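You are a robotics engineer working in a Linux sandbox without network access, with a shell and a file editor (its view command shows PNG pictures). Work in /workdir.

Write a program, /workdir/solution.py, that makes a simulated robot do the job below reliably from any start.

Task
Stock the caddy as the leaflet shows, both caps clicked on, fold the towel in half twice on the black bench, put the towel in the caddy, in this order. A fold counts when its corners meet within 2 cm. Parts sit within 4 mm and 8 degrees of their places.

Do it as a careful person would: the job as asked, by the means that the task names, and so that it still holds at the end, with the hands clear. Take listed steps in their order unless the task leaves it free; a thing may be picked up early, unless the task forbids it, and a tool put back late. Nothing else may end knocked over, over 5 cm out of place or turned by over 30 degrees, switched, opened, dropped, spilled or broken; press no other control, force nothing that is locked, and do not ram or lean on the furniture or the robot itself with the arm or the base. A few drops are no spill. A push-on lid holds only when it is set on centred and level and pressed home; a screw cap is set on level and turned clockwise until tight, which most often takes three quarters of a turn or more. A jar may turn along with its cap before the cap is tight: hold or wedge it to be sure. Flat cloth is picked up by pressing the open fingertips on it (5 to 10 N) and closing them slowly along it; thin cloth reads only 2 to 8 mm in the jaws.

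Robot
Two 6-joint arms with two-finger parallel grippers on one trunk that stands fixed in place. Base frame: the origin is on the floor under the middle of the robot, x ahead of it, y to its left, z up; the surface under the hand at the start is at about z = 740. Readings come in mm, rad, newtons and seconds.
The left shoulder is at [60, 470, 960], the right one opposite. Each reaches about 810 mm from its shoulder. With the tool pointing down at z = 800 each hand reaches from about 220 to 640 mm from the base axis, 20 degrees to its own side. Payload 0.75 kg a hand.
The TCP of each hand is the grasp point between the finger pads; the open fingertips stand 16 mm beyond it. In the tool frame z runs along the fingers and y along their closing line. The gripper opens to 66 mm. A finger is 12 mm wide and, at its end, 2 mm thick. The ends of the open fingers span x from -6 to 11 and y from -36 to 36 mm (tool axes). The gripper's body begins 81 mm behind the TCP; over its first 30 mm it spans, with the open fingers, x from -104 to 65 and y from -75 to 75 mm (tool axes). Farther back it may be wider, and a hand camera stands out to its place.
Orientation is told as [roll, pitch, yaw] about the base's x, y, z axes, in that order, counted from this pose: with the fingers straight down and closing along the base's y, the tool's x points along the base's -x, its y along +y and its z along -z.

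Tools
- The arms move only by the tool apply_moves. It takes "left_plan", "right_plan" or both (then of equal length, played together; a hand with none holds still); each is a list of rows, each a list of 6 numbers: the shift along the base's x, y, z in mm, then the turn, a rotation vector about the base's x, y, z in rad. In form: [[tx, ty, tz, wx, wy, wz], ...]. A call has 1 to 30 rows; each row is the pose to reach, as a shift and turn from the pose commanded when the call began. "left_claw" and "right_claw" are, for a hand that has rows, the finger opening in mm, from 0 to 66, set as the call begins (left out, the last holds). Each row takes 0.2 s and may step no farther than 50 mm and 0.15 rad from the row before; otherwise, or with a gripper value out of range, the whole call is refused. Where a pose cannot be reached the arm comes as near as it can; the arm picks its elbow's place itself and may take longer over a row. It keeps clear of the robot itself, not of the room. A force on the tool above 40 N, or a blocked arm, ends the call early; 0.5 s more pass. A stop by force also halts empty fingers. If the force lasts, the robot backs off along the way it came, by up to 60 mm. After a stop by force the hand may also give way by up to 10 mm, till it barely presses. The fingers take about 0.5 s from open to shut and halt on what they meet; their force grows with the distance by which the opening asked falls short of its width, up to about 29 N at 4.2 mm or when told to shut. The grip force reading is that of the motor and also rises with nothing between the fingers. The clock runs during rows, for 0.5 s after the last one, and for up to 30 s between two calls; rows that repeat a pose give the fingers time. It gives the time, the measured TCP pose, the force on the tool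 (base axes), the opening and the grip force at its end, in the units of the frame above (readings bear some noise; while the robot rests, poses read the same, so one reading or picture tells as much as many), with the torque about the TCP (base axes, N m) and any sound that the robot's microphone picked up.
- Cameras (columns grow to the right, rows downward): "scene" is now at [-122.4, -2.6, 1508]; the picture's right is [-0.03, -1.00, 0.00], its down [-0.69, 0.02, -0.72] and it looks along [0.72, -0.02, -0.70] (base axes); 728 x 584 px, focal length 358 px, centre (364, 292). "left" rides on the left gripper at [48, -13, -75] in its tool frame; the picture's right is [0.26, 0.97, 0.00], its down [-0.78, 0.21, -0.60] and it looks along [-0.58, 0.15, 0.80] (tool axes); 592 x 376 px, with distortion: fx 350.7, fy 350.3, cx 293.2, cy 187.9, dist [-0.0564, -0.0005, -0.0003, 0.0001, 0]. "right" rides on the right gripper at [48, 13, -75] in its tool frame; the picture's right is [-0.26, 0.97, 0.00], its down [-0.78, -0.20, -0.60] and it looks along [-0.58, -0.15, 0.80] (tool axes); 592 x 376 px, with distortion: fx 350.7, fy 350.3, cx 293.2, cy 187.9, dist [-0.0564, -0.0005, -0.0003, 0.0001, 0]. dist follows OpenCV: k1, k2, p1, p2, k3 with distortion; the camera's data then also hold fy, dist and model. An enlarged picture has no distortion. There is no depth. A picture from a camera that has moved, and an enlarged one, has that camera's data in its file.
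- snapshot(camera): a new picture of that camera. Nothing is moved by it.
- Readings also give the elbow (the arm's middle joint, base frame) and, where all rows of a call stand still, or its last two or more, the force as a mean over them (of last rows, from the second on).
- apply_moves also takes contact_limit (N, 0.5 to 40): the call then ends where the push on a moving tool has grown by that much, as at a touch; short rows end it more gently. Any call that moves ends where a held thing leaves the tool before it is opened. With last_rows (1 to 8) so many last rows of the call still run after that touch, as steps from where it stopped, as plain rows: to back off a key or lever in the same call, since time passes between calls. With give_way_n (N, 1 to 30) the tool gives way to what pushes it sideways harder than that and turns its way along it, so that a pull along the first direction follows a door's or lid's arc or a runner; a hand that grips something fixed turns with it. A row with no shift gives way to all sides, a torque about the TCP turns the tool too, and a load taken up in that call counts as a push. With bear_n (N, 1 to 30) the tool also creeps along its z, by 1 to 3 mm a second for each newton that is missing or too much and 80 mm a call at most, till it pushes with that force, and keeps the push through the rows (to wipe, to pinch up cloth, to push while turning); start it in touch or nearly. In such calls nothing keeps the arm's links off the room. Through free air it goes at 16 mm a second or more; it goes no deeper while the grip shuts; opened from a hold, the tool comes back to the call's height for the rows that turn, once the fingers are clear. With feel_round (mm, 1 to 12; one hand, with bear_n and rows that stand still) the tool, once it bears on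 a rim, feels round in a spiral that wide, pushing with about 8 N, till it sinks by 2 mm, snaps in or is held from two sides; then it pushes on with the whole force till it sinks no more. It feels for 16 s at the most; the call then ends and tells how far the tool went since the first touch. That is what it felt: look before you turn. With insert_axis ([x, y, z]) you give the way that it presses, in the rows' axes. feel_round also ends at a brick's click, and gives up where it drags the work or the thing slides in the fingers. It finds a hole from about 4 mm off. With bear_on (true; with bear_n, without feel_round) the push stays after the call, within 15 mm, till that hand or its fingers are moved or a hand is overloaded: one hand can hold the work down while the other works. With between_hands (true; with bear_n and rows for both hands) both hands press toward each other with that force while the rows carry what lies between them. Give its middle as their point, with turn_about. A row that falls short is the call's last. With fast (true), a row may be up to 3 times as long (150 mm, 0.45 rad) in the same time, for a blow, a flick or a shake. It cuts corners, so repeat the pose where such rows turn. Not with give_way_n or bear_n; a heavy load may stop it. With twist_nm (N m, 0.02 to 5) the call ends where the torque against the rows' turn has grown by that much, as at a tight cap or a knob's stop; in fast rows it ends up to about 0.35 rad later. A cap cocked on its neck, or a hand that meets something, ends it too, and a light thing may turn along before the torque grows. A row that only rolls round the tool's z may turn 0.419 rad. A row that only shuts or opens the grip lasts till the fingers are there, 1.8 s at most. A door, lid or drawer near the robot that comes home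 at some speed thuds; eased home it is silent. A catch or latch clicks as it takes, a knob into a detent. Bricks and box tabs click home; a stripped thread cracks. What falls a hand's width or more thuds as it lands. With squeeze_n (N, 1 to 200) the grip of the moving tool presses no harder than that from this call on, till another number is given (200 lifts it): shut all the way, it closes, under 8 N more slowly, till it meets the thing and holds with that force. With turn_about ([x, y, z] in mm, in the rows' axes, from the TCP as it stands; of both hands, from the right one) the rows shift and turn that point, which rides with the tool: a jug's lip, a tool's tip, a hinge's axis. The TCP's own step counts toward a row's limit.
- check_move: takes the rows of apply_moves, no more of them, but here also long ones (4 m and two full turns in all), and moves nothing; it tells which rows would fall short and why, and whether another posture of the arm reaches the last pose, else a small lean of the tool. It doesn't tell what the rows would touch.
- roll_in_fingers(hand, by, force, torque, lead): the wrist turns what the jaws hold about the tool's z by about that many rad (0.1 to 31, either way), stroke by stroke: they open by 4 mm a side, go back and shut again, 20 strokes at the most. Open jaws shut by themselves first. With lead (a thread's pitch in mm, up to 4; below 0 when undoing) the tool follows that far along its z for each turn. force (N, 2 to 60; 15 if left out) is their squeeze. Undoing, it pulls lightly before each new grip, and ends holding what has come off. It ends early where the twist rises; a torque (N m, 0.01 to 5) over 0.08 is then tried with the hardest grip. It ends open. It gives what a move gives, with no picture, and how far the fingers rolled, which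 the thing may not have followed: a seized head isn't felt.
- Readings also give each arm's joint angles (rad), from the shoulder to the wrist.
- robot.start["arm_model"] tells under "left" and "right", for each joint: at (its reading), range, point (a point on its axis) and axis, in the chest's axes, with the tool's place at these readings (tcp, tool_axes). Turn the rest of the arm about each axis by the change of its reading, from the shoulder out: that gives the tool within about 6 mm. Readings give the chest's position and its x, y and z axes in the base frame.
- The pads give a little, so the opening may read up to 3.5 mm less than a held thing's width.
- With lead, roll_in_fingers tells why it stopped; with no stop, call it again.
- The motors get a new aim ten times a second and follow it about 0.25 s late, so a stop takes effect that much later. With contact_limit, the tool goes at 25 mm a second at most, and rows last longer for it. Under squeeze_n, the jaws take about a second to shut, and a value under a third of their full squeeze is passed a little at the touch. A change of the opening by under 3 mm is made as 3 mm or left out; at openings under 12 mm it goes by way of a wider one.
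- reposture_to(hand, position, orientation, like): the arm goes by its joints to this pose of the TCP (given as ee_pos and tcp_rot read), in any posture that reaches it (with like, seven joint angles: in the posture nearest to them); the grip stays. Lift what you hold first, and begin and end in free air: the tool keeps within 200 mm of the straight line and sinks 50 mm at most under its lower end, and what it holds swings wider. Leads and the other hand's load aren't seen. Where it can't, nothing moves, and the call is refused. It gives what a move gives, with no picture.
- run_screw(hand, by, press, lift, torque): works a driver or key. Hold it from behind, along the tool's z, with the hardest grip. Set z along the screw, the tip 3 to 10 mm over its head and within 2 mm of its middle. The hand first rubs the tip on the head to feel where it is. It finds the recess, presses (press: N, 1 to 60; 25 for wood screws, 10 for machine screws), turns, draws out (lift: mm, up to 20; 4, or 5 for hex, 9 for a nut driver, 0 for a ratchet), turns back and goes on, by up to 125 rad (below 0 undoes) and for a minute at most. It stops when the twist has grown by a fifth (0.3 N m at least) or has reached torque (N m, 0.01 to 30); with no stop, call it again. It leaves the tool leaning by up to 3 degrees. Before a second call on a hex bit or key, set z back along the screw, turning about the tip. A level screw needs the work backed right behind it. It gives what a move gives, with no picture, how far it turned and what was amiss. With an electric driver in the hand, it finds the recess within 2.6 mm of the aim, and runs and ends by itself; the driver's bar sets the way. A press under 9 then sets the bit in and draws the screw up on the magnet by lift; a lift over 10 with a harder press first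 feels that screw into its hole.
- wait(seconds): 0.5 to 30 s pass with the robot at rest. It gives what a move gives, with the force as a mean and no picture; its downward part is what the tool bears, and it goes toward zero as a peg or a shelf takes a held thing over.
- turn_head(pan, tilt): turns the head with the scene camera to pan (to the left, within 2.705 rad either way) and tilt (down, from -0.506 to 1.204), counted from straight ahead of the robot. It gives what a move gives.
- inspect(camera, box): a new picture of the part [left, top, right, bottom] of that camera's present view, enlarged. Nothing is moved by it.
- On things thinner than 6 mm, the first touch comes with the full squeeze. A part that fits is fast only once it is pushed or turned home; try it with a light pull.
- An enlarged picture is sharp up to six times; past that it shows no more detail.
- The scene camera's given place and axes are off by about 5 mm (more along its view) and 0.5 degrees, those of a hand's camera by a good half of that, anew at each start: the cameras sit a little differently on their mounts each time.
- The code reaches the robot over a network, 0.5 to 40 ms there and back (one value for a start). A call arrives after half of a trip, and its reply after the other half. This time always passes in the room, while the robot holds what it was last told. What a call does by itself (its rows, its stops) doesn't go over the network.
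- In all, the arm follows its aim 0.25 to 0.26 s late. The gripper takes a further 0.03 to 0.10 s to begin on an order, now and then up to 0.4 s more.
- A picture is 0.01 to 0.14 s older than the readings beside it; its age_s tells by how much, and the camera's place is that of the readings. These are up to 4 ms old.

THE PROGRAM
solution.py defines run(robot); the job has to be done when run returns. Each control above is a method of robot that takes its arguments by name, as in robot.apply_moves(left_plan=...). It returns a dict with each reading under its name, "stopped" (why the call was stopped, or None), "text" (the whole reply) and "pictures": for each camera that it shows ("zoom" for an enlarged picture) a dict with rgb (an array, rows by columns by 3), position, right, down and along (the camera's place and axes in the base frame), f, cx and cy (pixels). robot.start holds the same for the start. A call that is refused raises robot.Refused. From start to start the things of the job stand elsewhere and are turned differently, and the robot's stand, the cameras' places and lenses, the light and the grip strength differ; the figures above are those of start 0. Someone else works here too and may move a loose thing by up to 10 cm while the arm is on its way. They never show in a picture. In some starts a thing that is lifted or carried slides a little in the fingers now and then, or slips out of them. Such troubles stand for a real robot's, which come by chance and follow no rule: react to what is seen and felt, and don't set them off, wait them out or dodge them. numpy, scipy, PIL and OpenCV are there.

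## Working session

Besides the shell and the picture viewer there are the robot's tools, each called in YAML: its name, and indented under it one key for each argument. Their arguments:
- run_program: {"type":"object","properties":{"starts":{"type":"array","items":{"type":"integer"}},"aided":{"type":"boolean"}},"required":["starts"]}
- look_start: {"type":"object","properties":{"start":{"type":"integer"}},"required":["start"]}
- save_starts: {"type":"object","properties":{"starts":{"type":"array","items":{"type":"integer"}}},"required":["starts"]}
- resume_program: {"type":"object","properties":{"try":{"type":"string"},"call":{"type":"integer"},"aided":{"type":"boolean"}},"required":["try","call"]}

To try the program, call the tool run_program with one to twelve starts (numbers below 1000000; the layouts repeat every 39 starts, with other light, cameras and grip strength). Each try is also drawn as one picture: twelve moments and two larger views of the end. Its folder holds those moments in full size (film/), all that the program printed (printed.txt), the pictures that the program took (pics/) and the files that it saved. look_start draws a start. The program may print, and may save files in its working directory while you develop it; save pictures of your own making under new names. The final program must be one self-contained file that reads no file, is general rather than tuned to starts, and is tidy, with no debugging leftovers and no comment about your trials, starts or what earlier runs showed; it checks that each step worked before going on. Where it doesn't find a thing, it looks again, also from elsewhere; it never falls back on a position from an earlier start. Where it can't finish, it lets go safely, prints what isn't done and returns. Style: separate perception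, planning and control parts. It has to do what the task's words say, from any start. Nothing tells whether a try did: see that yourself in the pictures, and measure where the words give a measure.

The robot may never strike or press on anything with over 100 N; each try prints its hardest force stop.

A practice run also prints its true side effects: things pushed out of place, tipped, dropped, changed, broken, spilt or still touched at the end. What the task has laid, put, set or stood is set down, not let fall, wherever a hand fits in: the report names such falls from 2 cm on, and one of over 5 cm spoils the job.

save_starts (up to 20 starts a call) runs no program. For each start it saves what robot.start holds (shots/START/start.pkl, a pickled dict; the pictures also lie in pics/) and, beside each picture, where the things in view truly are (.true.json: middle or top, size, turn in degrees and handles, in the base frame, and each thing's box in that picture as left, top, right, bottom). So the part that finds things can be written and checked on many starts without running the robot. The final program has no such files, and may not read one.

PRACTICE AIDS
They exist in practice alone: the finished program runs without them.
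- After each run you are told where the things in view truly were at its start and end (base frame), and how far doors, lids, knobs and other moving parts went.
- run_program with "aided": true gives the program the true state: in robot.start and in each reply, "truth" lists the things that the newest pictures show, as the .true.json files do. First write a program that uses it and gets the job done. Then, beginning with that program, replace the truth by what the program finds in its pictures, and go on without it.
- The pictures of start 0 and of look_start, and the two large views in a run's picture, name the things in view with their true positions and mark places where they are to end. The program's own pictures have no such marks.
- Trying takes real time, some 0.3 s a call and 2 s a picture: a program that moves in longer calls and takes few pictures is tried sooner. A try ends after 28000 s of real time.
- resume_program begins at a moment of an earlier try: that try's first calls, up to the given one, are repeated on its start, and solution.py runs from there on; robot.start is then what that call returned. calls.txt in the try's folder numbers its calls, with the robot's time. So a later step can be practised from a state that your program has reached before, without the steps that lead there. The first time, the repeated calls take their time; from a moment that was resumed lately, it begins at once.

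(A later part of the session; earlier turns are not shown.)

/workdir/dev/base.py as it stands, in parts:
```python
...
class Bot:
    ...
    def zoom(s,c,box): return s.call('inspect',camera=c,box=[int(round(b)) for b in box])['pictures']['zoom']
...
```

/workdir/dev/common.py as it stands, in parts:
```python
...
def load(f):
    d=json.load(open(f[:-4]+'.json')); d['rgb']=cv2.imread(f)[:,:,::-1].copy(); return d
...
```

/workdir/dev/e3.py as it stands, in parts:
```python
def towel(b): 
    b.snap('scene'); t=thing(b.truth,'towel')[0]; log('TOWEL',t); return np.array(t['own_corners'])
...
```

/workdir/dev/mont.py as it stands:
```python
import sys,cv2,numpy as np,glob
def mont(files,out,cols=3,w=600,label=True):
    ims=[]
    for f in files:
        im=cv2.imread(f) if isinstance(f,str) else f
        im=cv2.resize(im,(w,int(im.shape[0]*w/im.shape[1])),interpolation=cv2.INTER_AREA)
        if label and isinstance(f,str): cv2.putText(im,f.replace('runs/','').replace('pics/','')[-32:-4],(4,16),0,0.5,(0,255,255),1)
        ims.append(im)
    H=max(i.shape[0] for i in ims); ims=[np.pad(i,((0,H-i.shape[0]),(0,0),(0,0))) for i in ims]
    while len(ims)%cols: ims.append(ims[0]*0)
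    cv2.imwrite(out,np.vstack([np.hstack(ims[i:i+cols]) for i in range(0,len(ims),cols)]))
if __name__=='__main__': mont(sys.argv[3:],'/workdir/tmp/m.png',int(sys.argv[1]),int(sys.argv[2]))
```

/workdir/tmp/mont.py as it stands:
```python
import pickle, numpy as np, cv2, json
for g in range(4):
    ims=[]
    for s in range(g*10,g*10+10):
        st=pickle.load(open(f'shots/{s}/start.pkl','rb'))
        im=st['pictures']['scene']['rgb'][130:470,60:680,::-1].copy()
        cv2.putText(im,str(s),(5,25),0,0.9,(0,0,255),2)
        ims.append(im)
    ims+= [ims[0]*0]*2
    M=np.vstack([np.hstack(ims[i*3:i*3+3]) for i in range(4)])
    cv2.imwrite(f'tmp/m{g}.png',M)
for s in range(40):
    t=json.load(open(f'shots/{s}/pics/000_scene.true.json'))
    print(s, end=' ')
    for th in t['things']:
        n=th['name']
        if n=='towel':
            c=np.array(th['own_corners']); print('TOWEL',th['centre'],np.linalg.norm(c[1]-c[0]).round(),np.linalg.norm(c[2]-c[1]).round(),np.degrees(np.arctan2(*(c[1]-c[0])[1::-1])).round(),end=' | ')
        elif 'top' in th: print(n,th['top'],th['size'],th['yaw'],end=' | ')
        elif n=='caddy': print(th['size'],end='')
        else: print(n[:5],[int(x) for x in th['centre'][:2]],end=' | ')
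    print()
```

```bash
cd /workdir; cat src/dev.py src/x_p.py; echo ------; cat src/x_lib.py src/x_pk.py src/x_c.py; cat dev/common.py tmp/cf.py dev/res.sh
```

```text
import json, pickle, time, os
_LOG = None
TRUTH = []
def dev_log(*a):
    global _LOG
    if _LOG is None: _LOG = open('log.txt', 'w')
    def f(x):
        if isinstance(x, (np.ndarray, float, np.floating)): return np.round(x, 1 if np.abs(x).max(initial=0) > 20 else 2).tolist()
        if isinstance(x, (list, tuple)): return [f(y) for y in x]
        return x
    print(*[f(x) for x in a], file=_LOG, flush=True)
def dev_call(rig, control, arguments, reply):
    rig.calls += 1
    if 'truth' in reply: TRUTH[:] = reply['truth']
    if 'left_ee_pos' in reply:
        extra = [l for l in reply['text'].split('\n') if not l.startswith(('left_', 'right_', 'chest', 'head', 'time', 'left j', 'right j', 'stops so'))]
        opts = {k: v for k, v in arguments.items() if not k.endswith('plan') and k not in ('like', 'position', 'orientation')}
        hs = [h for h in SIDES if h + '_plan' in arguments or arguments.get('hand') == h]
        dev_log(' #', rig.calls, reply['time_s'], control[:5], *[x for h in hs for x in (h[0].upper(), reply[h + '_ee_pos'], 'F', reply[h + '_force'], 'op', reply[h + '_opening'])], opts or '', extra or '')
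    for name, pic in reply.get('pictures', {}).items():
        os.makedirs('p', exist_ok=True)
        cv2.imwrite(f'p/{rig.calls:03d}_{name}.png', pic['rgb'][:, :, ::-1])
        d = {k: np.asarray(v).tolist() for k, v in pic.items() if k != 'rgb'}
        d['readings'] = {k: v for k, v in rig.readings.items() if k.startswith(('left_', 'right_'))}
        d['camera'] = arguments.get('camera'); d['truth'] = reply.get('truth')
        json.dump(d, open(f'p/{rig.calls:03d}_{name}.json', 'w'))
def truth(name, key=None): return [t for t in TRUTH if t['name'] == name and (key is None or key in t)]
def variant(n, tag):
    for i in range(999):
        try: os.makedirs(f'/tmp/var_{tag}/{i}'); return i % n
        except FileExistsError: pass
def dev_zoom(rig, pts):
    c = rig.robot.start['pictures'].get('scene') or rig.call('snapshot', camera='scene')['pictures']['scene']
    d = np.array(pts, float) - c['position']; z = d @ c['along']
    u = np.stack([c['cx'] + c['f'] * (d @ c['right']) / z, c['cy'] + c['f'] * (d @ c['down']) / z], -1)
    rig.call('inspect', camera='scene', box=[int(x) for x in (*np.maximum(u.min(0), 0), *np.minimum(u.max(0), (728, 584)))])

NAMES={'brush':'round brush','red tape':'red tape roll','blue tape':'blue tape roll','bag roll':'waste bag roll','cap':'peg cap'}
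def dev_near(kind,p):
    T=truth(NAMES[kind.name],'centre')
    if not T: return None,None
    t=min(T,key=lambda t:norm((np.array(t['centre'])-p)[:2])); return at_height(t['centre'],t['centre'][2]-t['size'][2]/2),t['tilt']
def dev_part(tag,arm,s,guess):
    f,tilt=dev_near(s.kind,s.foot)
    dev_log(tag,s.kind.name,s.foot,'d',s.foot-guess,'q',s.share,s.contrast,s.seen,'tilt',round(np.degrees(s.pose.tilt),1),*(('ERR',s.foot-f,tilt) if f is not None else ()))
def dev_held(arm,view,s):
    p=view.tool.inverse()@s.pose
    dev_log('held',s.kind.name,p.origin,'d',p.origin-arm.held.pose.origin,'dax',np.degrees(p.axes[:,2]-arm.held.pose.axes[:,2]),'q',s.share,s.contrast,s.seen,'true',*dev_near(s.kind,s.foot))
def dev_caddy(tag,s,guess=None):
    if s is None: return
    t=truth('caddy','top')
    dev_log(tag,s.foot,'yaw',round(np.degrees(heading(s.pose.axes[:,0])),1),'tilt',round(np.degrees(s.pose.tilt),1),'q',s.share,s.contrast,s.seen,*(('d',s.pose(THICK_PEG)-guess(THICK_PEG)) if guess else ()),*(('true',t[0]['top'],t[0]['yaw']) if t else ()))
def dev_true(seat):
    t=truth('caddy','top')
    if not t: return
    P=Pose(at_height(t[0]['top'],740),turn(np.radians(t[0]['yaw']+90)*UP)); f,tilt=dev_near(seat.kind,P(seat.foot))
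    if f is not None: dev_log('true miss',P.inverse()(f)-seat.foot,tilt)
def dev_leaflet(rig):
    dev_zoom(rig,[[700,-100,740],[700,-600,740],[850,-100,1020],[850,-600,1020]]); dev_log('LEAFLET',rig.calls)
def run(robot):
  try:
    rig=Rig(robot); eyes=Eyes(rig); hands=Hands(rig,eyes); st=Stocker(rig,eyes,hands)
    for a in rig.arms.values(): rig.anchor(a)
    st.survey(); dev_leaflet(rig)
    for a in rig.arms.values():
        p=st.towel.middle+st.towel.left*SIDES[a.side]*90-st.towel.ahead*60+130*UP
        rig.travel({a:[(p,tool_axes(a.chain.outward(p)*.5,max(0,a.chain.least_lean(p)+.1)))]}); eyes.hand(a); hands.park(a)
    fails=0
    for seat in LEAFLET:
        for k in range(7):
            if seat in st.filled or fails>5: break
            try: st.advance(seat)
            except Failure as e:
                fails+=1; dev_log('RES FAIL',rig.calls,seat.kind.name[:3],str(e)[:120]); dev_zoom(rig,[[200,550,740],[200,-550,740],[800,550,800],[800,-550,800]])
                for a in rig.arms.values():
                    if a.held and a.opening>15: dev_log('RES held'); return
                    a.held=None; rig.claw([a],66)
    dev_log('RES done',len(st.filled),rig.readings['time_s'])
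  except Exception:
    import traceback; dev_log('RES ERR',traceback.format_exc()[-700:])
------
def corners(rig,tag=''):
    rig.call('snapshot',camera='scene')
    if not truth('towel'): rig.call('snapshot',camera='scene')
    t=truth('towel')[0]; C=np.array(t['own_corners']); dev_log('TOWEL',tag,C,t['top_z'],t['lies_open']); return C
def TIP(r): return r@vec(2.5+8.5*np.clip(-r[2,0]*6,-1,1),0,16)
def tips(rig,paths,**o): return rig.follow({a:[(p-TIP(r),r) for p,r in path] for a,path in paths.items()},**o)
def pinch(rig,spots,op,force,slow=6,top=746,need=1.5):
    A=list(spots); G={a:at_height(p,top+8)-TIP(r) for a,(p,r) in spots.items()}; O={a:spots[a][1] for a in A}
    rig.follow({a:[(G[a]+40*UP,O[a]),(G[a],O[a])] for a in A},**{a.side+'_claw':op for a in A})
    rig.settle({a:(G[a],O[a]) for a in A})
    rig.follow({a:[(G[a]-7*UP,O[a])] for a in A})
    rig.stay(A,6,bear_n=force,insert_axis=[0,0,-1]); T={a:a.pose()[0] for a in A}
    if len(A)==1: rig.call('snapshot',camera='right')
    rig.claw(A,0,8,bear_n=force,squeeze_n=slow,insert_axis=[0,0,-1]); rig.claw(A,0,1,squeeze_n=200)
    P={a:a.pose()[0] for a in A}
    rig.follow({a:[(P[a]+[0,0,30],O[a])] for a in A},speed=60)
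    dev_log('RES pinch',[(T[a]-G[a]).round() for a in A],[(P[a]-T[a]).round() for a in A],'op',[a.opening for a in A])
    for a in A: rig.anchor(a)
    return min(a.opening for a in A)>need
def lay(rig,ends,length,d,tilt,base,top,extra=40):
    paths={}
    for a,(e,r) in ends.items():
        w=np.cross(d,UP)*-tilt; P=[]
        for t in np.linspace(0,1,12):
            h=(length+10)*(1-t)**1.25; P.append((at_height(e-d*(length+extra)*(1-t),base+top+h),turn(w*t)@r))
        paths[a]=P
    tips(rig,{a:P[:1] for a,P in paths.items()},speed=100); rig.stay(list(ends),5)
    C=corners(rig,'hang'); m=C.mean(0); dev_zoom(rig,[m+[-100,230,-20],m+[-100,-230,-20],m+[100,230,230],m+[100,-230,230]])
    tips(rig,{a:P[1:] for a,P in paths.items()},speed=80)
    return C
def away(rig,A,d,op=24):
    rig.claw(A,op,2)
    for i in range(2):
        if not rig.follow({a:[(a.pose()[0]+d*10+[0,0,60],a.pose()[1])] for a in A},speed=80)['stopped']: break
    for a in A: rig.anchor(a)
    rig.follow({a:[(vec(330,SIDES[a.side]*420,980),tool_axes(0))] for a in A})
def spread(C): return round(max(norm((a-b)[:2]) for a in C for b in C))
def clear_parts(rig):
    L=rig.left; k=0
    rig.call('snapshot',camera='scene')
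    for t in sorted([t for t in TRUTH if 'size' in t and 'centre' in t and t['name'] not in('caddy','leaflet')],key=lambda t:-t['size'][2]):
        c=np.array(t['centre'])
        if 300<c[0]<560 and c[1]<470:
            r=tool_axes(0); g=at_height(c,740+max(20,t['size'][2]-15)); h=vec(290+70*k,520,g[2]+1); k+=1
            rig.follow({L:[(g+90*UP,r),(g,r)]},left_claw=66,speed=240); rig.claw([L],0,2)
            rig.follow({L:[(g+75*UP,r),(h+75*UP,r),(h,r)]},speed=240); rig.claw([L],66,1); rig.move(L,h+80*UP,speed=240)
def first_fold(rig,sign,y0,off=4.5,skew=0):
    A=list(rig.arms.values()); L,R=rig.left,rig.right; sg={L:1,R:-1}; X=vec(1,0,0); dg=np.radians
    rig.follow({a:[(vec(380,SIDES[a.side]*300,930),tool_axes(0))] for a in A},speed=200)
    C=corners(rig); mid={L:(C[0]+C[3])/2,R:(C[1]+C[2])/2}; n=unit(mid[L]-mid[R]); yaw=heading(n)-np.pi/2
    S={a:(mid[a]-sg[a]*n*16-(sign*off+sg[a]*skew)*X,tool_axes(yaw-sg[a]*np.pi/2)) for a in A}
    if not pinch(rig,S,54,9): return
    tips(rig,{a:[(at_height(S[a][0],900),S[a][1])] for a in A},speed=80)
    w=norm(S[L][0]-S[R][0])/2
    lay(rig,{a:(vec(485 if sign>0 else 370,y0+sg[a]*w,0),turn([0,-dg(15)*(sign<0),0])@tool_axes(-sg[a]*np.pi/2,dg(32)*(a is R))) for a in A},135,X*sign,0 if sign>0 else dg(10),740,12,25)
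    away(rig,A,X*sign); C=corners(rig); dev_zoom(rig,[[300,y0+240,740],[300,y0-240,740],[540,y0+240,760],[540,y0-240,760]])
    dev_log('RES F1',C[3]-C[0],C[2]-C[1],'at',C[0],C[1]); return C
dg=np.radians; X=vec(1,0,0); Y=vec(0,1,0)
def clear2(rig):
    L=rig.left; k=0
    rig.call('snapshot',camera='scene')
    for t in sorted([t for t in TRUTH if 'size' in t and 'centre' in t and t['name'] not in('caddy','leaflet')],key=lambda t:-t['size'][2]):
        c=np.array(t['centre'])
        if 315<c[0]<560 and c[1]<385:
            r=tool_axes(0); g=at_height(c,740+max(20,t['size'][2]-15)); h=vec(400+70*k,490,g[2]+1); k+=1
            rig.follow({L:[(g+90*UP,r),(g,r)]},left_claw=66,speed=240); rig.claw([L],0,2)
            rig.follow({L:[(g+75*UP,r),(h+75*UP,r),(h,r)]},speed=240); rig.claw([L],66,1); rig.move(L,h+80*UP,speed=240)
def fold1(rig,y0,off,t0,t1,top=12,extra=25,xc=370):
    A=list(rig.arms.values()); L,R=rig.left,rig.right; sg={L:1,R:-1}
    rig.follow({a:[(vec(380,SIDES[a.side]*300,930),tool_axes(0))] for a in A},speed=240)
    C=corners(rig); mid={L:(C[0]+C[3])/2,R:(C[1]+C[2])/2}; n=unit(mid[L]-mid[R]); yaw=heading(n)-np.pi/2
    S={a:(mid[a]-sg[a]*n*16+off*X,tool_axes(yaw-sg[a]*np.pi/2)) for a in A}
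    if not pinch(rig,S,54,9): return
    tips(rig,{a:[(at_height(S[a][0],900),S[a][1])] for a in A},speed=80)
    w=norm(S[L][0]-S[R][0])/2
    lay(rig,{a:(vec(xc,y0+sg[a]*w,0),turn([0,-dg(t0),0])@tool_axes(-sg[a]*np.pi/2)) for a in A},135,-X,dg(t1),740,top,extra)
    away(rig,A,-X); C=corners(rig); dev_zoom(rig,[[300,y0+240,740],[300,y0-240,740],[540,y0+240,760],[540,y0-240,760]])
    dev_log('RES F1',(C[3]-C[0])[:2],(C[2]-C[1])[:2],'at',C[0],C[1]); return C
def need_lean(arm,p,yaw,roll=0,most=0.955):
    for l in np.arange(0,1,0.02):
        r=tool_axes(yaw,l,roll)
        if arm.chain.stretch(p-TIP(r),r)<most: break
    return l
def fold2(rig,C,op=60,reach=46,inset=55,rho=6,rise=90,end=12,back=20):
    L=rig.left; n=unit(C[0]+C[3]-C[1]-C[2]); d=np.cross(UP,n); y=heading(n)-np.pi/2
    e=(C[0]+C[3])/2+d*inset; t=(C[1]+C[2])/2+d*inset
    r=turn(np.cross(UP,n)*dg(rho))@tool_axes(y)
    if not pinch(rig,{L:(e+n*(op/2-reach),r)},op,12,top=750): return
    p=L.pose()[0]+TIP(r); E=at_height(t+n*(reach+back),758+end); P=[]; lean=need_lean(L,E,y)
    for s in np.linspace(.05,1,20):
        q=p+(E-p)*s; q[2]=np.interp(s,[0,.2,.5,.88,1],[p[2],750+rise,750+rise,758+end+4,758+end]); P.append((q,tool_axes(y,lean*s)))
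    tips(rig,{L:P},speed=90)
    rig.claw([L],30,2)
    p,r=L.pose(); rig.follow({L:[(p-n*30,r),(p-n*30+60*UP,r)]},speed=60)
    away(rig,[L],X*0); H=corners(rig); m=H.mean(0); dev_zoom(rig,[m+[-190,240,-20],m+[-190,-40,-20],m+[40,240,20],m+[40,-40,20]])
    dev_log('RES F2',round(lean,2),spread(H),(H-H[1])[[0,2,3],:2],'at',H[1]); return H,n
def straddle(rig,H,n,op,depth,force,slow,lean=0):
    R=rig.right; u=unit(n+np.cross(UP,n)); K=H.mean(0); r=tool_axes(heading(u),dg(lean))
    rig.follow({R:[(at_height(K,900),r)]},speed=240)
    G=at_height(K+u*depth,746)-TIP(r)
    rig.follow({R:[(G+50*UP,r),(G+28*UP,r)]},right_claw=op); rig.settle({R:(G+28*UP,r)})
    rig.follow({R:[(G-4*UP,r)]},speed=60); rig.stay([R],4,bear_n=force,insert_axis=[0,0,-1]); T=R.pose()[0]; rig.call('snapshot',camera='right')
    rig.claw([R],0,8,bear_n=force,squeeze_n=slow,insert_axis=[0,0,-1]); rig.claw([R],0,1,squeeze_n=200); rig.call('snapshot',camera='right')
    P=R.pose()[0]; rig.follow({R:[(P+[0,0,40],r)]},speed=60); rig.anchor(R)
    Q=corners(rig)-R.pose()[0]-TIP(r); dev_log('RES str',(T-G).round(),'op',R.opening,(Q@np.array([u,np.cross(UP,u),UP]).T).round()); rig.call('snapshot',camera='right')
    return u,r
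DOWN=[0,0,-1]
def flap_grip(rig,arm,edge,inward,op,reach,rho,force,sweep,slow=6,rows=8,pics=False):
    y=heading(inward)-np.pi/2
    if np.cos(y-heading(edge-arm.chain.shoulder))<0: y+=np.pi
    r=turn(np.cross(inward,UP)*dg(rho))@tool_axes(y); half=r[:,1]*np.sign(r[:,1]@inward)*op/2
    outer=at_height(edge+inward*(reach-op*np.cos(dg(rho))),740); G=outer+half-TIP(r)
    rig.follow({arm:[(G+70*UP,r),(G+26*UP,r)]},**{arm.side+'_claw':op},speed=240); rig.settle({arm:(G+26*UP,r)},2,2)
    rig.follow({arm:[(G,r)]},speed=60); rig.stay([arm],4,bear_n=force,insert_axis=DOWN); T=arm.pose()[0]
    p,q=arm.aim; rig.send({arm:[(p+inward*sweep*min(1,k/rows),q) for k in range(1,9)]},bear_n=force,insert_axis=DOWN,squeeze_n=slow,**{arm.side+'_claw':0}); o=arm.opening
    rig.claw([arm],0,2,squeeze_n=200,bear_n=force,insert_axis=DOWN); P=arm.pose()[0]
    if pics: rig.call('snapshot',camera=arm.side)
    dev_log('RES g',(T-G).round(),(P-T).round(),'op',o,arm.opening)
    return r
def fold1(rig,y0,t0,t1,top=12,xc=370):
    A=list(rig.arms.values()); L,R=rig.left,rig.right; sg={L:1,R:-1}
    rig.follow({a:[(vec(380,SIDES[a.side]*300,930),tool_axes(0))] for a in A},speed=240)
    C=corners(rig); mid={L:(C[0]+C[3])/2,R:(C[1]+C[2])/2}; n=unit(mid[L]-mid[R]); yaw=heading(n)-np.pi/2
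    S={a:(mid[a]-sg[a]*n*16,tool_axes(yaw-sg[a]*np.pi/2)) for a in A}
    if not pinch(rig,S,54,9): return
    w=norm(S[L][0]-S[R][0])/2; paths={}
    for a in A:
        e=vec(xc,y0+sg[a]*w,0); r=turn([0,-dg(t0),0])@tool_axes(-sg[a]*np.pi/2); P=[(at_height(S[a][0],900),S[a][1])]
        for t in np.linspace(0,1,12): P.append((at_height(e+X*155*(1-t),740+top+145*(1-t)**1.25),turn([0,-dg(t1)*t,0])@r))
        paths[a]=P
    tips(rig,{a:P[:2] for a,P in paths.items()},speed=120); tips(rig,{a:P[2:] for a,P in paths.items()},speed=80)
    rig.claw(A,24,2); rig.follow({a:[(a.pose()[0]-X*20,a.pose()[1]),(a.pose()[0]-X*25+45*UP,a.pose()[1]),(vec(380,SIDES[a.side]*380,930),tool_axes(0))] for a in A},speed=180)
    D=corners(rig); dev_zoom(rig,[[300,y0+240,740],[300,y0-240,740],[540,y0+240,760],[540,y0-240,760]])
    dev_log('RES F1',(D[3]-D[0])[:2],(D[2]-D[1])[:2]); return D
def fold2(rig,C,sweep,slow,prof,end,op2,back=17,op=60,reach=46,inset=45,rho=6,force=10):
    L=rig.left; n=unit(C[0]+C[3]-C[1]-C[2]); d=np.cross(UP,n); y=heading(n)-np.pi/2
    e=(C[0]+C[3])/2+d*inset
    r=flap_grip(rig,L,e,-n,op,reach,rho,force,sweep,slow)
    p=L.pose()[0]+TIP(r); rig.follow({L:[(L.pose()[0]+25*UP-8*n,r)]},speed=60); rig.anchor(L)
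    C1=corners(rig); t=(C1[1]+C1[2])/2+d*inset
    E=at_height(t+n*(reach+back),758+end); P=[]; lean=need_lean(L,E,y); r2=tool_axes(y,lean)
    for s in np.linspace(.07,1,20):
        q=p+(E-p)*s; q[2]=np.interp(s,[0,.2,.5,.88,1],[p[2],750+prof[0],750+prof[0],758+end+prof[1],758+end]); P.append((q,turn(s*turn_of(r2@r.T))@r))
    tips(rig,{L:P[:14]},speed=100); C2=corners(rig); tips(rig,{L:P[14:]},speed=100); C3=corners(rig); err=L.pose()[0]+TIP(r2)-E; rig.claw([L],op2,2)
    p,r=L.pose(); rig.follow({L:[(p-n*30,r),(p-n*30+60*UP,r),(vec(330,420,980),tool_axes(0))]},speed=120)
    H=corners(rig); m=H.mean(0); dev_zoom(rig,[m+[-190,240,-20],m+[-190,-40,-20],m+[40,240,20],m+[40,-40,20]])
    dev_log('RES F2',spread(H),(H-H[1])[[0,2,3],:2],'mv',[(b[1]-a[1])[:2] for a,b in zip([C,C1,C2,C3],[C1,C2,C3,H])],'err',err.round()); return H,n
def stow(rig,H,n,c,inset,reach,rho,force,sweep,iron):
    R=rig.right; d=np.cross(UP,n); K=at_height(H.mean(0),740); K=K+n*min((H-K)@n)*.6
    r=flap_grip(rig,R,K+d*inset,n,66,reach,rho,force,sweep,pics=True); p=R.pose()[0]+TIP(r)
    tips(rig,{R:[(p+n*10+40*UP,r)]},speed=60); rig.anchor(R)
    r2=tool_axes(-np.pi/2); E=c+[-100+reach,inset-66,14]
    P=[(E+X*140*(1-t)+UP*165*(1-t)**1.25,r2) for t in np.linspace(0,1,12)]
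    tips(rig,{R:[(p+n*45+120*UP,r),(p+n*50+220*UP-X*30,r),(P[0][0]+55*UP-X*10,r2)]},speed=110)
    Q=corners(rig); dev_log('RES hang',R.opening,(Q[:,2]-R.pose()[0][2]).round()); dev_zoom(rig,[c+[-120,150,0],c+[-120,-150,0],c+[200,150,300],c+[200,-150,300]])
    tips(rig,{R:P},speed=80); rig.claw([R],48,2); p=R.pose()[0]; Z=lambda x,h,y=0:at_height(p+X*x+Y*y,c[2]+16+h)
    rig.follow({R:[(Z(0,30),r2),(Z(-40,34),r2),(Z(-40,75),r2)]},speed=100); H=corners(rig); dev_log('RES t0',spread(H),(H-H[1])[[0,2,3]].round())
    kind,a,b=iron
    if kind=='press':
        rig.follow({R:[(Z(a,70),r2),(Z(a,24),r2)]},right_claw=b); rig.stay([R],6,bear_n=8,insert_axis=DOWN)
    if kind=='spread':
        r2=tool_axes(0); rig.follow({R:[(Z(a,70),r2),(Z(a,24),r2)]},right_claw=4); rig.stay([R],5,bear_n=b,insert_axis=DOWN); rig.claw([R],66,4,bear_n=b,insert_axis=DOWN)
    if kind=='stroke':
        rig.follow({R:[(Z(25,70),r2),(Z(15,a),r2),(Z(-35,a,b),r2)]},right_claw=4,speed=60)
    rig.follow({R:[(R.pose()[0]+70*UP,r2),(vec(300,-100,1000),tool_axes(0))]},speed=150); H=corners(rig)
    dev_log('RES tray',spread(H),(H[1]-c).round(),(H-H[1])[[0,2,3]].round()); dev_zoom(rig,[c+[-130,130,0],c+[-130,-130,0],c+[200,130,100],c+[200,-130,100]])
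def run(robot):
  try:
    rig=Rig(robot); v=variant(12,'f'); dev_log('VARIANT',v)
    for a in rig.arms.values(): rig.anchor(a)
    F1=[(25,20),(25,10)][v%2]
    F2=[(16,6,(80,4),12,30),(16,12,(60,4),12,44),(16,12,(80,30),12,44),(16,12,(60,20),20,44)][v//2]
    ST=[(55,54,15,12,22,('press',-10,40)),(55,54,15,12,22,('spread',-25,6)),(55,54,15,12,22,('stroke',22,0)),(55,54,15,12,22,('stroke',18,-25)),(80,54,15,12,22,('press',-25,10)),(80,54,15,12,22,('spread',-25,6)),(95,54,15,12,22,('stroke',22,0)),(55,50,12,12,22,('spread',-20,12))][v]
    dev_log('RES',F1,F2,ST)
    clear2(rig); clear2(rig); C=fold1(rig,125,*F1)
    if C is None: return
    H,n=fold2(rig,C,*F2); stow(rig,H,n,vec(410,-375,744),*ST)
  except Exception:
    import traceback; dev_log('RES ERR',traceback.format_exc()[-600:])
import sys,json,glob,re,pickle,time
sys.path.insert(0,'/workdir/dev')
from mont import mont
from pics import pics
import numpy as np,cv2
np.set_printoptions(precision=2,suppress=True,linewidth=200)
def src(*names):
    g={}
    for n in names: exec(compile(open(f'/workdir/src/{n}.py').read(),n,'exec'),g)
    g.setdefault('dev_log',lambda *a:None)
    return g
def load(f):
    d=json.load(open(f[:-4]+'.json')); d['rgb']=cv2.imread(f)[:,:,::-1].copy(); return d
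def dots(v,P,im=None,col=(0,255,255),sc=2,px=False):
    if im is None: im=cv2.resize(np.clip(v.rgb[:,:,::-1]*1.3,0,255).astype(np.uint8),None,fx=sc,fy=sc,interpolation=cv2.INTER_CUBIC)
    for u in (P if px else v.project(P)):
        if abs(u).max()<3000: cv2.circle(im,(int((u[0]*sc-.5)*16),int((u[1]*sc-.5)*16)),24,col,-1,cv2.LINE_AA,4)
    return im
def toolpose(g,d,s=None):
    s=s or d['camera']; rd=d['readings']; return g['Pose'](rd[s+'_ee_pos'],g['Rotation'].from_euler('xyz',rd[s+'_tcp_rot']).as_matrix()@g['TOOL_DOWN']),rd[s+'_opening']
_cal={}
def hview(g,f):
    run=f.split('/p/')[0]; d=load(f); s=d['camera']; st=int(run.split('start')[1].split('_')[0])
    if (run,s) not in _cal:
        try: S=pickle.load(open(f'/workdir/shots/{st}/start.pkl','rb')); bal=g['grey_balance'](S['pictures'][s])
        except Exception: bal=g['grey_balance'](d)
        m=None
        if s!='scene':
            for f2,side,tag in pics(run):
                if side==s and m is None: d2=load(f2); m=g['find_mount'](g['View'](d2),*toolpose(g,d2))
        _cal[run,s]=bal,m
    bal,m=_cal[run,s]; v=g['View'](d,bal)
    if s!='scene':
        T,op=toolpose(g,d); fix=T@m.inverse()@T.inverse(); v.eye,v.axes=fix(v.eye),fix.axes@v.axes; g['hide_fingers'](v,T,op); v.tool=T
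    v.d=d; v.file=f
    return v
import sys; sys.path.insert(0,'dev')
from common import *
G=src('a_geom','b_view','c_fit','d_hand','e_things'); globals().update(G)
def hv(f,mount=None):
    d=load(f); s=d['camera']; run=f.split('/p/')[0]; st=int(run.split('start')[1].split('_')[0])
    S=pickle.load(open(f'shots/{st}/start.pkl','rb')); v=View(d,grey_balance(S['pictures'][s])); T,op=toolpose(G,d)
    m=find_mount(View(load(sorted(glob.glob(run+f'/p/*{s}.png'))[0])),*toolpose(G,load(sorted(glob.glob(run+f'/p/*{s}.png'))[0])))
    fix=T@m.inverse()@T.inverse(); v.eye,v.axes=fix(v.eye),fix.axes@v.axes; hide_fingers(v,T,op); v.tool=T; v.d=d; return v
if __name__=='__main__':
  ims=[]
  for f,g in [('runs/027_start10/p/017_right.png',(408,-409)),('runs/027_start23/p/017_right.png',(411,-384))]:
    v=hv(f); s=fit_caddy(v,[],Pose([*g,740]),THICK_PEG,36,(.06,.06,12,8)); print(s.foot,s.share)
    ims.append(dots(v,s.pose(caddy_edges(s.pose.inverse()(v.eye),[])[:,:3])))
  mont(ims,'tmp/m.png',2,950)
#!/bin/bash
# usage: res.sh runprefix [pattern]
cd /workdir/runs; for d in ${1}_*; do echo "$(grep -h VARIANT $d/log.txt | awk '{printf "%02d",$2}') $d $(grep -hE "^(${2:-RES})" $d/log.txt | sed 's/RES//; s/\.0\b//g; s/, /,/g' | tr '\n' '|')"; done | sort
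```

```bash
cd /workdir
dev/res.sh 023 'RES (F1|F2|t0|tray|\()' | cut -c1-620; python3 - <<'E'
import json,glob
f=sorted(glob.glob('runs/023_*/p/*zoom.json'))[-1]
d=json.load(open(f)); print([t for t in d['truth'] if t['name']=='towel'])
E
```

```text
00 023_start296  F1 [5,-11] [8,-9]| F2 20 [[-1,8],[8,-10],[5,-8]] mv [[1,10],[0,0],[-1,-4],[0,0]] err [-2,1,-3]| t0 20 [[17,-7,40],[-2,-12,7],[-2,-10,28]]| tray 20 [-86,-57,6] [[18,-7,38],[-1,-12,7],[-2,-10,25]]|
01 023_start452  F1 [6,-10] [8,-8]| F2 21 [[-2,11],[8,-7],[4,-5]] mv [[5,9],[0,0],[-1,-5],[0,0]] err [-1,1,-2]| t0 18 [[13,-8,34],[1,-13,4],[-5,-8,20]]| tray 18 [-84,-59,3] [[13,-12,23],[1,-16,4],[-4,-9,13]]|
02 023_start23  F1 [5,-12] [9,-9]| F2 16 [[4,5],[9,-10],[7,-11]] mv [[2,6],[0,0],[0,0],[0,0]] err [-2,1,-2]| t0 48 [[11,-47,13],[-14,-29,0],[-5,-44,4]]| tray 47 [-91,-21,3] [[-11,-44,11],[-16,-29,0],[-16,-44,4]]|
03 023_start335  F1 [5,-11] [9,-9]| F2 18 [[4,7],[9,-9],[9,-10]] mv [[3,8],[0,0],[0,-2],[0,0]] err [-1,-0,-2]| t0 32 [[-7,-25,11],[-18,-20,-8],[-22,-23,8]]| tray 39 [-72,-34,5] [[-15,-36,10],[-18,-27,-2],[-24,-29,4]]|
04 023_start140  F1 [4,-10] [13,-9]| F2 17 [[9,8],[14,-8],[10,-9]] mv [[2,10],[0,0],[1,0],[-1,0]] err [-1,1,-2]| t0 51 [[31,-41,22],[6,-31,6],[17,-39,17]]| tray 48 [-86,-35,3] [[31,-37,24],[6,-30,10],[17,-35,18]]|
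05 023_start491  F1 [7,-10] [6,-9]| F2 17 [[3,7],[6,-9],[7,-10]] mv [[2,10],[0,0],[0,-1],[0,0]] err [-1,1,-2]| t0 54 [[32,-44,17],[3,-33,6],[17,-43,12]]| tray 49 [-97,-40,3] [[38,-31,17],[11,-27,0],[23,-34,9]]|
06 023_start218  F1 [9,-12] [7,-11]| F2 18 [[6,5],[8,-11],[12,-12]] mv [[1,8],[0,0],[0,0],[0,0]] err [-1,2,-2]| t0 65 [[10,-61,32],[-26,-17,0],[-3,-65,15]]| tray 67 [-66,-6,3] [[5,-62,35],[-26,-17,0],[-6,-67,17]]|
07 023_start413  F1 [6,-12] [7,-10]| F2 18 [[4,5],[8,-9],[9,-12]] mv [[2,9],[0,0],[0,0],[0,0]] err [-1,1,-2]| t0 41 [[26,-32,19],[9,-27,0],[7,-31,12]]| tray 32 [-99,-39,3] [[23,-22,21],[10,-26,0],[6,-27,7]]|
[{'name': 'towel', 'centre': [420.0, -374.0, 759.0], 'corners': [[506.0, -297.0, 758.0], [323.0, -300.0, 762.0], [324.0, -442.0, 747.0], [511.0, -455.0, 757.0]], 'top_z': 790.0, 'own_corners': [[351.0, -446.0, 764.0], [313.0, -415.0, 747.0], [324.0, -442.0, 747.0], [336.0, -449.0, 756.0]], 'lies_open': 0.27}]
```

```bash
cd /workdir; grep -E "^(sight|let go|below|relay|grasp|scene )" runs/027_start23/log.txt | cut -c1-190 | head -90
```

```text
scene caddy [411.7, -385.3, 740.0] yaw -0.1 tilt 0.3 q 0.78 0.99 536 true [410.0, -375.0, 744.0] -90.0
scene caddy [411.3, -384.2, 739.8] yaw -0.4 tilt 0.4 q 0.88 1.0 536 true [410.0, -375.0, 744.0] -90.0
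scene brush [295.2, 252.7, 740.0] d [-0.34, -0.03, 0.01] q 0.97 0.99 79 tilt 0.3 ERR [4.22, -5.25, 0.0] 0
grasp left brush [295.2, 252.7, 740.0] yaw -0.75 lean 0.0 shift 0.0
below brush [288.4, 265.4, 742.2] d [-6.81, 12.68, 2.22] q 1.0 1.0 50 tilt 1.6 ERR [-2.58, 7.42, 2.22] 0
below brush [288.8, 265.7, 741.5] d [0.38, 0.26, -0.71] q 1.0 0.99 75 tilt 2.7 ERR [-2.21, 7.68, 1.51] 0
sight brush [290.5, 265.9, 741.6] d [1.71, 0.21, 0.1] q 1.0 0.99 79 tilt 2.6 ERR [-0.49, 7.89, 1.61] 0
relay [348.5, 2.7, 747.4] lean 0.0
let go brush [348.5, 2.3, 747.8] d [0.67, 0.41, 0.35] q 1.0 0.93 80 tilt 2.9 ERR [2.46, 10.34, 2.78] 0
scene brush [347.9, -14.6, 746.0] d [-4.79, -5.54, 0.01] q 0.98 0.86 80 tilt 0.3 ERR [1.89, -6.58, 1.01] 0
scene caddy [411.3, -384.3, 739.8] yaw -0.3 tilt 0.6 q 0.88 1.0 536 true [410.0, -375.0, 744.0] -90.0
scene brush [348.0, -14.5, 746.0] d [1.13, 0.11, 0.01] q 0.96 0.87 80 tilt 0.2 ERR [1.95, -6.47, 1.01] 0
grasp right brush [348.0, -14.5, 746.0] yaw 1.01 lean 0.0 shift 0.0
below brush [348.3, -15.2, 746.5] d [0.37, -0.73, 0.5] q 0.95 0.95 74 tilt 1.3 ERR [2.32, -7.19, 1.51] 0
below brush [348.4, -14.9, 745.1] d [0.04, 0.26, -1.38] q 0.95 0.94 75 tilt 1.5 ERR [2.36, -6.94, 0.13] 0
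sight brush [348.6, -13.6, 745.0] d [0.27, 1.38, -0.18] q 0.95 0.91 79 tilt 1.6 ERR [2.64, -5.56, -0.05] 0
let go brush [571.4, -304.2, 752.8] d [-0.03, -0.11, 0.06] q 0.92 0.97 80 tilt 1.0 ERR [1.4, -1.24, 0.81] 0
scene caddy [411.4, -384.2, 739.8] yaw -0.4 tilt 0.4 q 0.91 0.99 512 true [410.0, -375.0, 744.0] -90.0
scene red tape [753.4, 223.0, 740.0] d [-0.04, -0.15, 0.01] q 0.53 0.96 96 tilt 0.5 ERR [9.41, -7.03, 0.52] 0
grasp left red tape [753.4, 223.0, 740.0] yaw -0.33 lean 0.8 shift 0.0
below red tape [735.8, 243.8, 734.0] d [-15.74, 8.75, -7.38] q 0.64 0.75 66 tilt 1.1 ERR [-8.16, 13.75, -5.5] 0
below red tape [746.7, 242.5, 731.4] d [10.83, -1.26, -6.98] q 0.99 1.0 96 tilt 3.0 ERR [2.67, 12.49, -8.1] 0
below red tape [745.5, 241.2, 732.1] d [-1.2, -1.25, -3.23] q 1.0 1.0 79 tilt 3.0 ERR [1.47, 11.24, -7.35] 0
sight red tape [748.0, 240.6, 732.8] d [2.55, -0.63, 0.42] q 0.96 0.78 93 tilt 3.7 ERR [4.02, 10.61, -6.7] 0
sight red tape [747.4, 240.9, 732.4] d [-0.66, 0.27, -0.37] q 0.96 0.77 96 tilt 3.6 ERR [3.36, 10.88, -7.08] 0
relay [330.5, -136.4, 747.7] lean 0.8
let go red tape [329.9, -134.8, 740.8] d [-0.02, 0.79, -5.29] q 0.97 0.91 96 tilt 3.1 ERR [14.87, 13.2, -4.68] 1
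scene red tape [316.8, -155.8, 746.0] d [-11.83, -2.66, 0.01] q 0.67 0.88 96 tilt 0.4 ERR [1.84, -7.75, 0.51] 1
scene caddy [411.4, -384.2, 739.8] yaw -0.4 tilt 0.5 q 0.9 0.99 512 true [410.0, -375.0, 744.0] -90.0
scene red tape [316.8, -155.9, 746.0] d [0.64, -0.05, 0.01] q 0.69 0.88 96 tilt 0.4 ERR [1.8, -7.85, 0.51] 1
grasp right red tape [316.8, -155.9, 746.0] yaw 0.89 lean 0.0 shift 0.0
below red tape [316.0, -155.9, 747.2] d [-1.41, -0.88, 2.16] q 0.95 0.96 86 tilt 2.0 ERR [1.04, -7.86, 1.66] 1
below red tape [316.1, -154.1, 746.1] d [0.07, 1.74, -1.1] q 0.99 0.8 96 tilt 2.6 ERR [1.11, -6.11, 0.56] 1
sight red tape [316.4, -153.5, 746.5] d [0.27, 0.61, 0.47] q 0.92 0.73 96 tilt 2.7 ERR [1.38, -5.5, 1.03] 1
let go red tape [572.3, -379.3, 771.4] d [-0.04, -0.04, -0.29] q 0.73 0.64 93 tilt 1.0 ERR [-0.65, -0.32, 1.85] 0
scene caddy [411.4, -384.1, 739.8] yaw -0.4 tilt 0.4 q 0.88 0.99 478 true [410.0, -375.0, 744.0] -90.0
scene blue tape [455.7, 239.5, 740.0] d [-0.02, -0.04, 0.01] q 0.6 1.0 96 tilt 0.7 ERR [5.73, -5.52, 0.51] 0
grasp left blue tape [455.7, 239.5, 740.0] yaw -0.51 lean 0.0 shift 0.0
below blue tape [445.4, 249.9, 742.4] d [-3.09, -4.18, 2.38] q 0.99 1.0 83 tilt 2.6 ERR [-4.62, 4.88, 2.95] 0
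below blue tape [447.8, 251.2, 741.8] d [2.47, 1.28, -0.65] q 0.99 0.99 96 tilt 3.3 ERR [-2.16, 6.16, 2.3] 0
sight blue tape [449.4, 251.3, 742.3] d [1.53, 0.13, 0.48] q 0.99 0.9 92 tilt 3.5 ERR [-0.62, 6.29, 2.78] 0
relay [352.8, 7.6, 747.7] lean 0.0
let go blue tape [356.9, 10.4, 748.6] d [2.34, 1.84, 0.85] q 0.98 0.77 91 tilt 3.3 ERR [3.86, 10.37, 3.13] 0
scene blue tape [355.7, -6.9, 746.0] d [3.0, 2.09, 0.01] q 0.66 0.77 96 tilt 0.6 ERR [2.67, -6.89, 0.51] 0
scene caddy [411.4, -384.2, 739.8] yaw -0.4 tilt 0.4 q 0.9 1.0 478 true [410.0, -375.0, 744.0] -90.0
scene blue tape [355.7, -7.1, 746.0] d [0.01, -0.17, 0.01] q 0.6 0.77 96 tilt 0.6 ERR [2.68, -7.05, 0.51] 0
grasp right blue tape [355.7, -7.1, 746.0] yaw 1.0 lean 0.0 shift 0.0
below blue tape [354.9, -8.0, 748.1] d [-1.33, -2.02, 3.03] q 0.95 0.93 86 tilt 2.2 ERR [1.93, -8.03, 2.63] 0
below blue tape [354.9, -6.9, 746.4] d [-0.02, 1.15, -1.74] q 0.97 0.78 96 tilt 2.4 ERR [1.91, -6.88, 0.87] 0
sight blue tape [355.2, -5.8, 746.8] d [0.29, 1.08, 0.44] q 0.96 0.67 95 tilt 2.4 ERR [2.2, -5.81, 1.31] 0
let go blue tape [573.0, -379.6, 790.1] d [0.27, -0.01, -0.57] q 0.92 0.88 92 tilt 0.8 ERR [0.04, -0.61, 1.56] 0
scene caddy [411.4, -384.1, 739.8] yaw -0.4 tilt 0.4 q 0.9 1.0 461 true [410.0, -375.0, 744.0] -90.0
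scene bag roll [446.8, 434.2, 740.0] d [-0.64, -0.83, 0.01] q 0.98 1.0 96 tilt 0.5 ERR [6.81, -3.82, 0.01] 0
grasp left bag roll [446.8, 434.2, 740.0] yaw -0.07 lean 0.0 shift 0.0
below bag roll [434.2, 435.8, 741.7] d [-4.6, -8.87, 1.49] q 1.0 1.0 90 tilt 3.5 ERR [-5.79, -2.18, 1.75] 0
below bag roll [434.5, 436.9, 741.1] d [0.25, 1.05, -0.65] q 0.99 0.98 96 tilt 3.5 ERR [-5.54, -1.13, 1.1] 0
sight bag roll [436.6, 438.7, 741.0] d [2.17, 1.85, -0.12] q 0.87 0.72 90 tilt 2.9 ERR [-3.37, 0.72, 0.97] 0
relay [353.4, 8.0, 748.1] lean 0.0
let go bag roll [348.4, 6.9, 749.4] d [-4.01, -0.23, 2.02] q 0.49 0.7 96 tilt 2.1 ERR [7.42, 9.87, 3.36] 7
scene caddy [411.4, -384.1, 739.8] yaw -0.4 tilt 0.4 q 0.9 1.0 461 true [410.0, -375.0, 744.0] -90.0
scene bag roll [340.1, -12.2, 746.0] d [-0.29, -0.04, 0.01] q 0.99 0.89 96 tilt 0.6 ERR [2.1, -6.2, 1.0] 0
grasp right bag roll [340.1, -12.2, 746.0] yaw 1.02 lean 0.0 shift 0.0
below bag roll [340.2, -14.1, 745.7] d [0.03, -3.05, -0.23] q 0.96 0.74 96 tilt 2.4 ERR [2.18, -8.07, 0.71] 0
below bag roll [340.3, -12.8, 745.9] d [0.14, 1.29, 0.15] q 1.0 0.77 96 tilt 2.3 ERR [2.32, -6.77, 0.85] 0
sight bag roll [340.6, -11.9, 746.0] d [0.24, 0.87, 0.1] q 0.99 0.72 96 tilt 2.2 ERR [2.56, -5.9, 0.96] 0
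let go bag roll [572.0, -448.9, 771.0] d [-0.46, 0.16, -0.57] q 0.91 0.89 90 tilt 1.3 ERR [1.0, 0.11, 0.96] 0
scene caddy [411.3, -384.1, 739.8] yaw -0.3 tilt 0.4 q 0.8 0.92 461 true [410.0, -375.0, 744.0] -90.0
scene bag roll [573.5, -460.9, 770.0] d [-0.54, 0.07, 0.01] q 0.91 0.88 96 tilt 0.3 ERR [2.47, -11.89, 0.0] 0
grasp right bag roll [573.5, -460.9, 770.0] yaw -1.02 lean 0.0 shift 0.0
below bag roll [568.9, -451.4, 772.5] d [-3.82, 6.89, 1.68] q 1.0 0.84 96 tilt 1.9 ERR [-2.11, -2.4, 2.49] 0
below bag roll [569.1, -450.6, 771.1] d [0.17, 0.75, -1.43] q 0.97 0.9 96 tilt 1.9 ERR [-1.94, -1.65, 1.06] 0
sight bag roll [570.0, -450.6, 771.2] d [0.93, 0.07, 0.16] q 0.9 0.89 96 tilt 2.1 ERR [-1.01, -1.58, 1.22] 0
let go bag roll [569.8, -449.4, 771.4] d [-0.35, 0.63, 0.13] q 0.86 0.91 90 tilt 1.5 ERR [0.77, 0.59, 1.4] 0
scene caddy [409.3, -384.2, 739.8] yaw -0.8 tilt 0.4 q 0.88 1.0 400 true [408.0, -375.0, 744.0] -90.0
scene cap [636.9, 240.6, 740.0] d [-0.28, -0.2, 0.0] q 0.98 0.82 64 tilt 0.4 ERR [7.86, -6.35, 0.01] 0
grasp left cap [636.9, 240.6, 740.0] yaw -0.36 lean 0.16 shift 0.0
below cap [625.4, 250.8, 739.5] d [-4.7, -4.41, 2.71] q 1.0 0.95 64 tilt 1.0 ERR [-3.65, 3.79, -0.54] 0
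below cap [628.6, 251.6, 739.0] d [3.2, 0.78, -0.5] q 0.98 0.91 64 tilt 1.8 ERR [-0.45, 4.57, -1.04] 0
sight cap [629.3, 252.8, 739.2] d [0.8, 1.2, 0.24] q 0.97 0.94 62 tilt 2.3 ERR [0.35, 5.77, -0.79] 0
sight cap [629.4, 252.3, 739.3] d [0.04, -0.46, 0.12] q 0.94 0.92 64 tilt 1.9 ERR [0.38, 5.31, -0.67] 0
relay [341.8, -15.9, 748.0] lean 0.16
let go cap [343.0, -16.4, 746.4] d [0.3, 0.03, 0.23] q 1.0 1.0 64 tilt 2.4 ERR [5.98, 10.62, 1.45] 0
scene cap [339.9, -34.2, 746.0] d [-0.78, -1.12, 0.0] q 1.0 1.0 64 tilt 0.2 ERR [2.89, -7.22, 1.0] 0
scene caddy [409.3, -384.2, 739.8] yaw -0.8 tilt 0.4 q 0.88 1.0 400 true [408.0, -375.0, 744.0] -90.0
scene cap [339.9, -34.2, 746.0] d [-0.18, -0.12, 0.0] q 1.0 1.0 64 tilt 0.2 ERR [2.89, -7.21, 1.0] 0
grasp right cap [339.9, -34.2, 746.0] yaw 1.0 lean 0.0 shift 0.0
below cap [339.2, -34.7, 747.3] d [-0.81, -1.52, 1.32] q 1.0 1.0 64 tilt 0.5 ERR [2.21, -7.7, 2.33] 0
below cap [339.5, -33.3, 747.0] d [0.32, 1.44, -0.31] q 1.0 1.0 64 tilt 0.5 ERR [2.54, -6.26, 2.02] 0
sight cap [339.5, -32.3, 746.4] d [-0.08, 1.01, -0.57] q 1.0 1.0 64 tilt 1.1 ERR [2.46, -5.25, 1.45] 0
sight cap [340.1, -32.1, 746.9] d [0.61, 0.14, 0.46] q 1.0 1.0 64 tilt 1.2 ERR [3.07, -5.11, 1.91] 0
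```

```bash
cd /workdir; grep -l -iE "slip|leaves|left the|lost|thud" runs/*/log.txt | head -40; grep -ohiE "stopped[^']{0,110}" runs/0[12]*/log.txt | sed 's/[0-9.]\+/N/g' | sort | uniq -c | sort -rn | head -20; grep -ohE "heard: [a-z ]+" runs/*/log.txt | sort | uniq -c
```

```text
runs/010_start131/log.txt
runs/010_start14/log.txt
runs/010_start170/log.txt
runs/010_start209/log.txt
runs/010_start53/log.txt
runs/010_start92/log.txt
runs/011_start131/log.txt
runs/011_start53/log.txt
runs/012_start131/log.txt
runs/012_start14/log.txt
runs/012_start209/log.txt
runs/012_start248/log.txt
runs/012_start287/log.txt
runs/012_start53/log.txt
runs/013_start123/log.txt
runs/015_start142/log.txt
runs/015_start64/log.txt
runs/017_start142/log.txt
runs/018_start62/log.txt
runs/020_start23/log.txt
runs/021_start179/log.txt
runs/021_start335/log.txt
runs/021_start413/log.txt
runs/022_start101/log.txt
runs/024_start13/log.txt
runs/024_start2/log.txt
runs/024_start32/log.txt
     37 stopped in row N (right hand): it sank and bears again, or is held from two sides; the commanded pose is now the meas
     15 stopped in row N (right hand): the held thing left the tool; the commanded pose is now the measured one
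     14 stopped in row N (left hand): the held thing left the tool; the commanded pose is now the measured one
      3 stopped in row N (right hand): the force on the tool passed its limit at N N (the readings are from after the stop);
      1 stopped in row N (right hand): the force on the tool passed its limit at N N (the readings are from after the stop)
      1 stopped in row N (left hand): the force on the tool passed its limit at N N (the readings are from after the stop); 
      1 stopped in row N (left hand): the force on the tool passed its limit at N N (the readings are from after the stop);
      1 stopped in row N (left hand): the arm was blocked; the commanded pose is now the measured one
     14 heard: snap
```

```bash
cd /workdir; ls runs | sed 's/_.*//' | uniq -c | tr '\n' ' '; ls runs/024_* -d; ls runs/027_start23; tail -5 runs/027_start23/calls.txt | cut -c1-200; python3 dev/mont.py 2 700 runs/027_start10/p/017_right.png runs/027_start23/p/017_right.png
```

```text
      1 002       1 004       6 005       2 006       1 007       1 008       3 009       6 010       6 011      12 012       4 013       6 014       6 015       6 016       6 017       6 018       4 019       1 020      10 021       8 022       8 023       8 024       1 025      12 026       2 027       1 028       1 029 runs/024_start0
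runs/024_start10
runs/024_start13
runs/024_start2
runs/024_start23
runs/024_start32
runs/024_start4
runs/024_start6
calls.txt
film
film.png
log.txt
p
pics
printed.txt
solution.py
374 398.0 s apply_moves
375 398.8 s reposture_to
376 400.5 s apply_moves
377 400.5 s snapshot
378 400.6 s inspect
```

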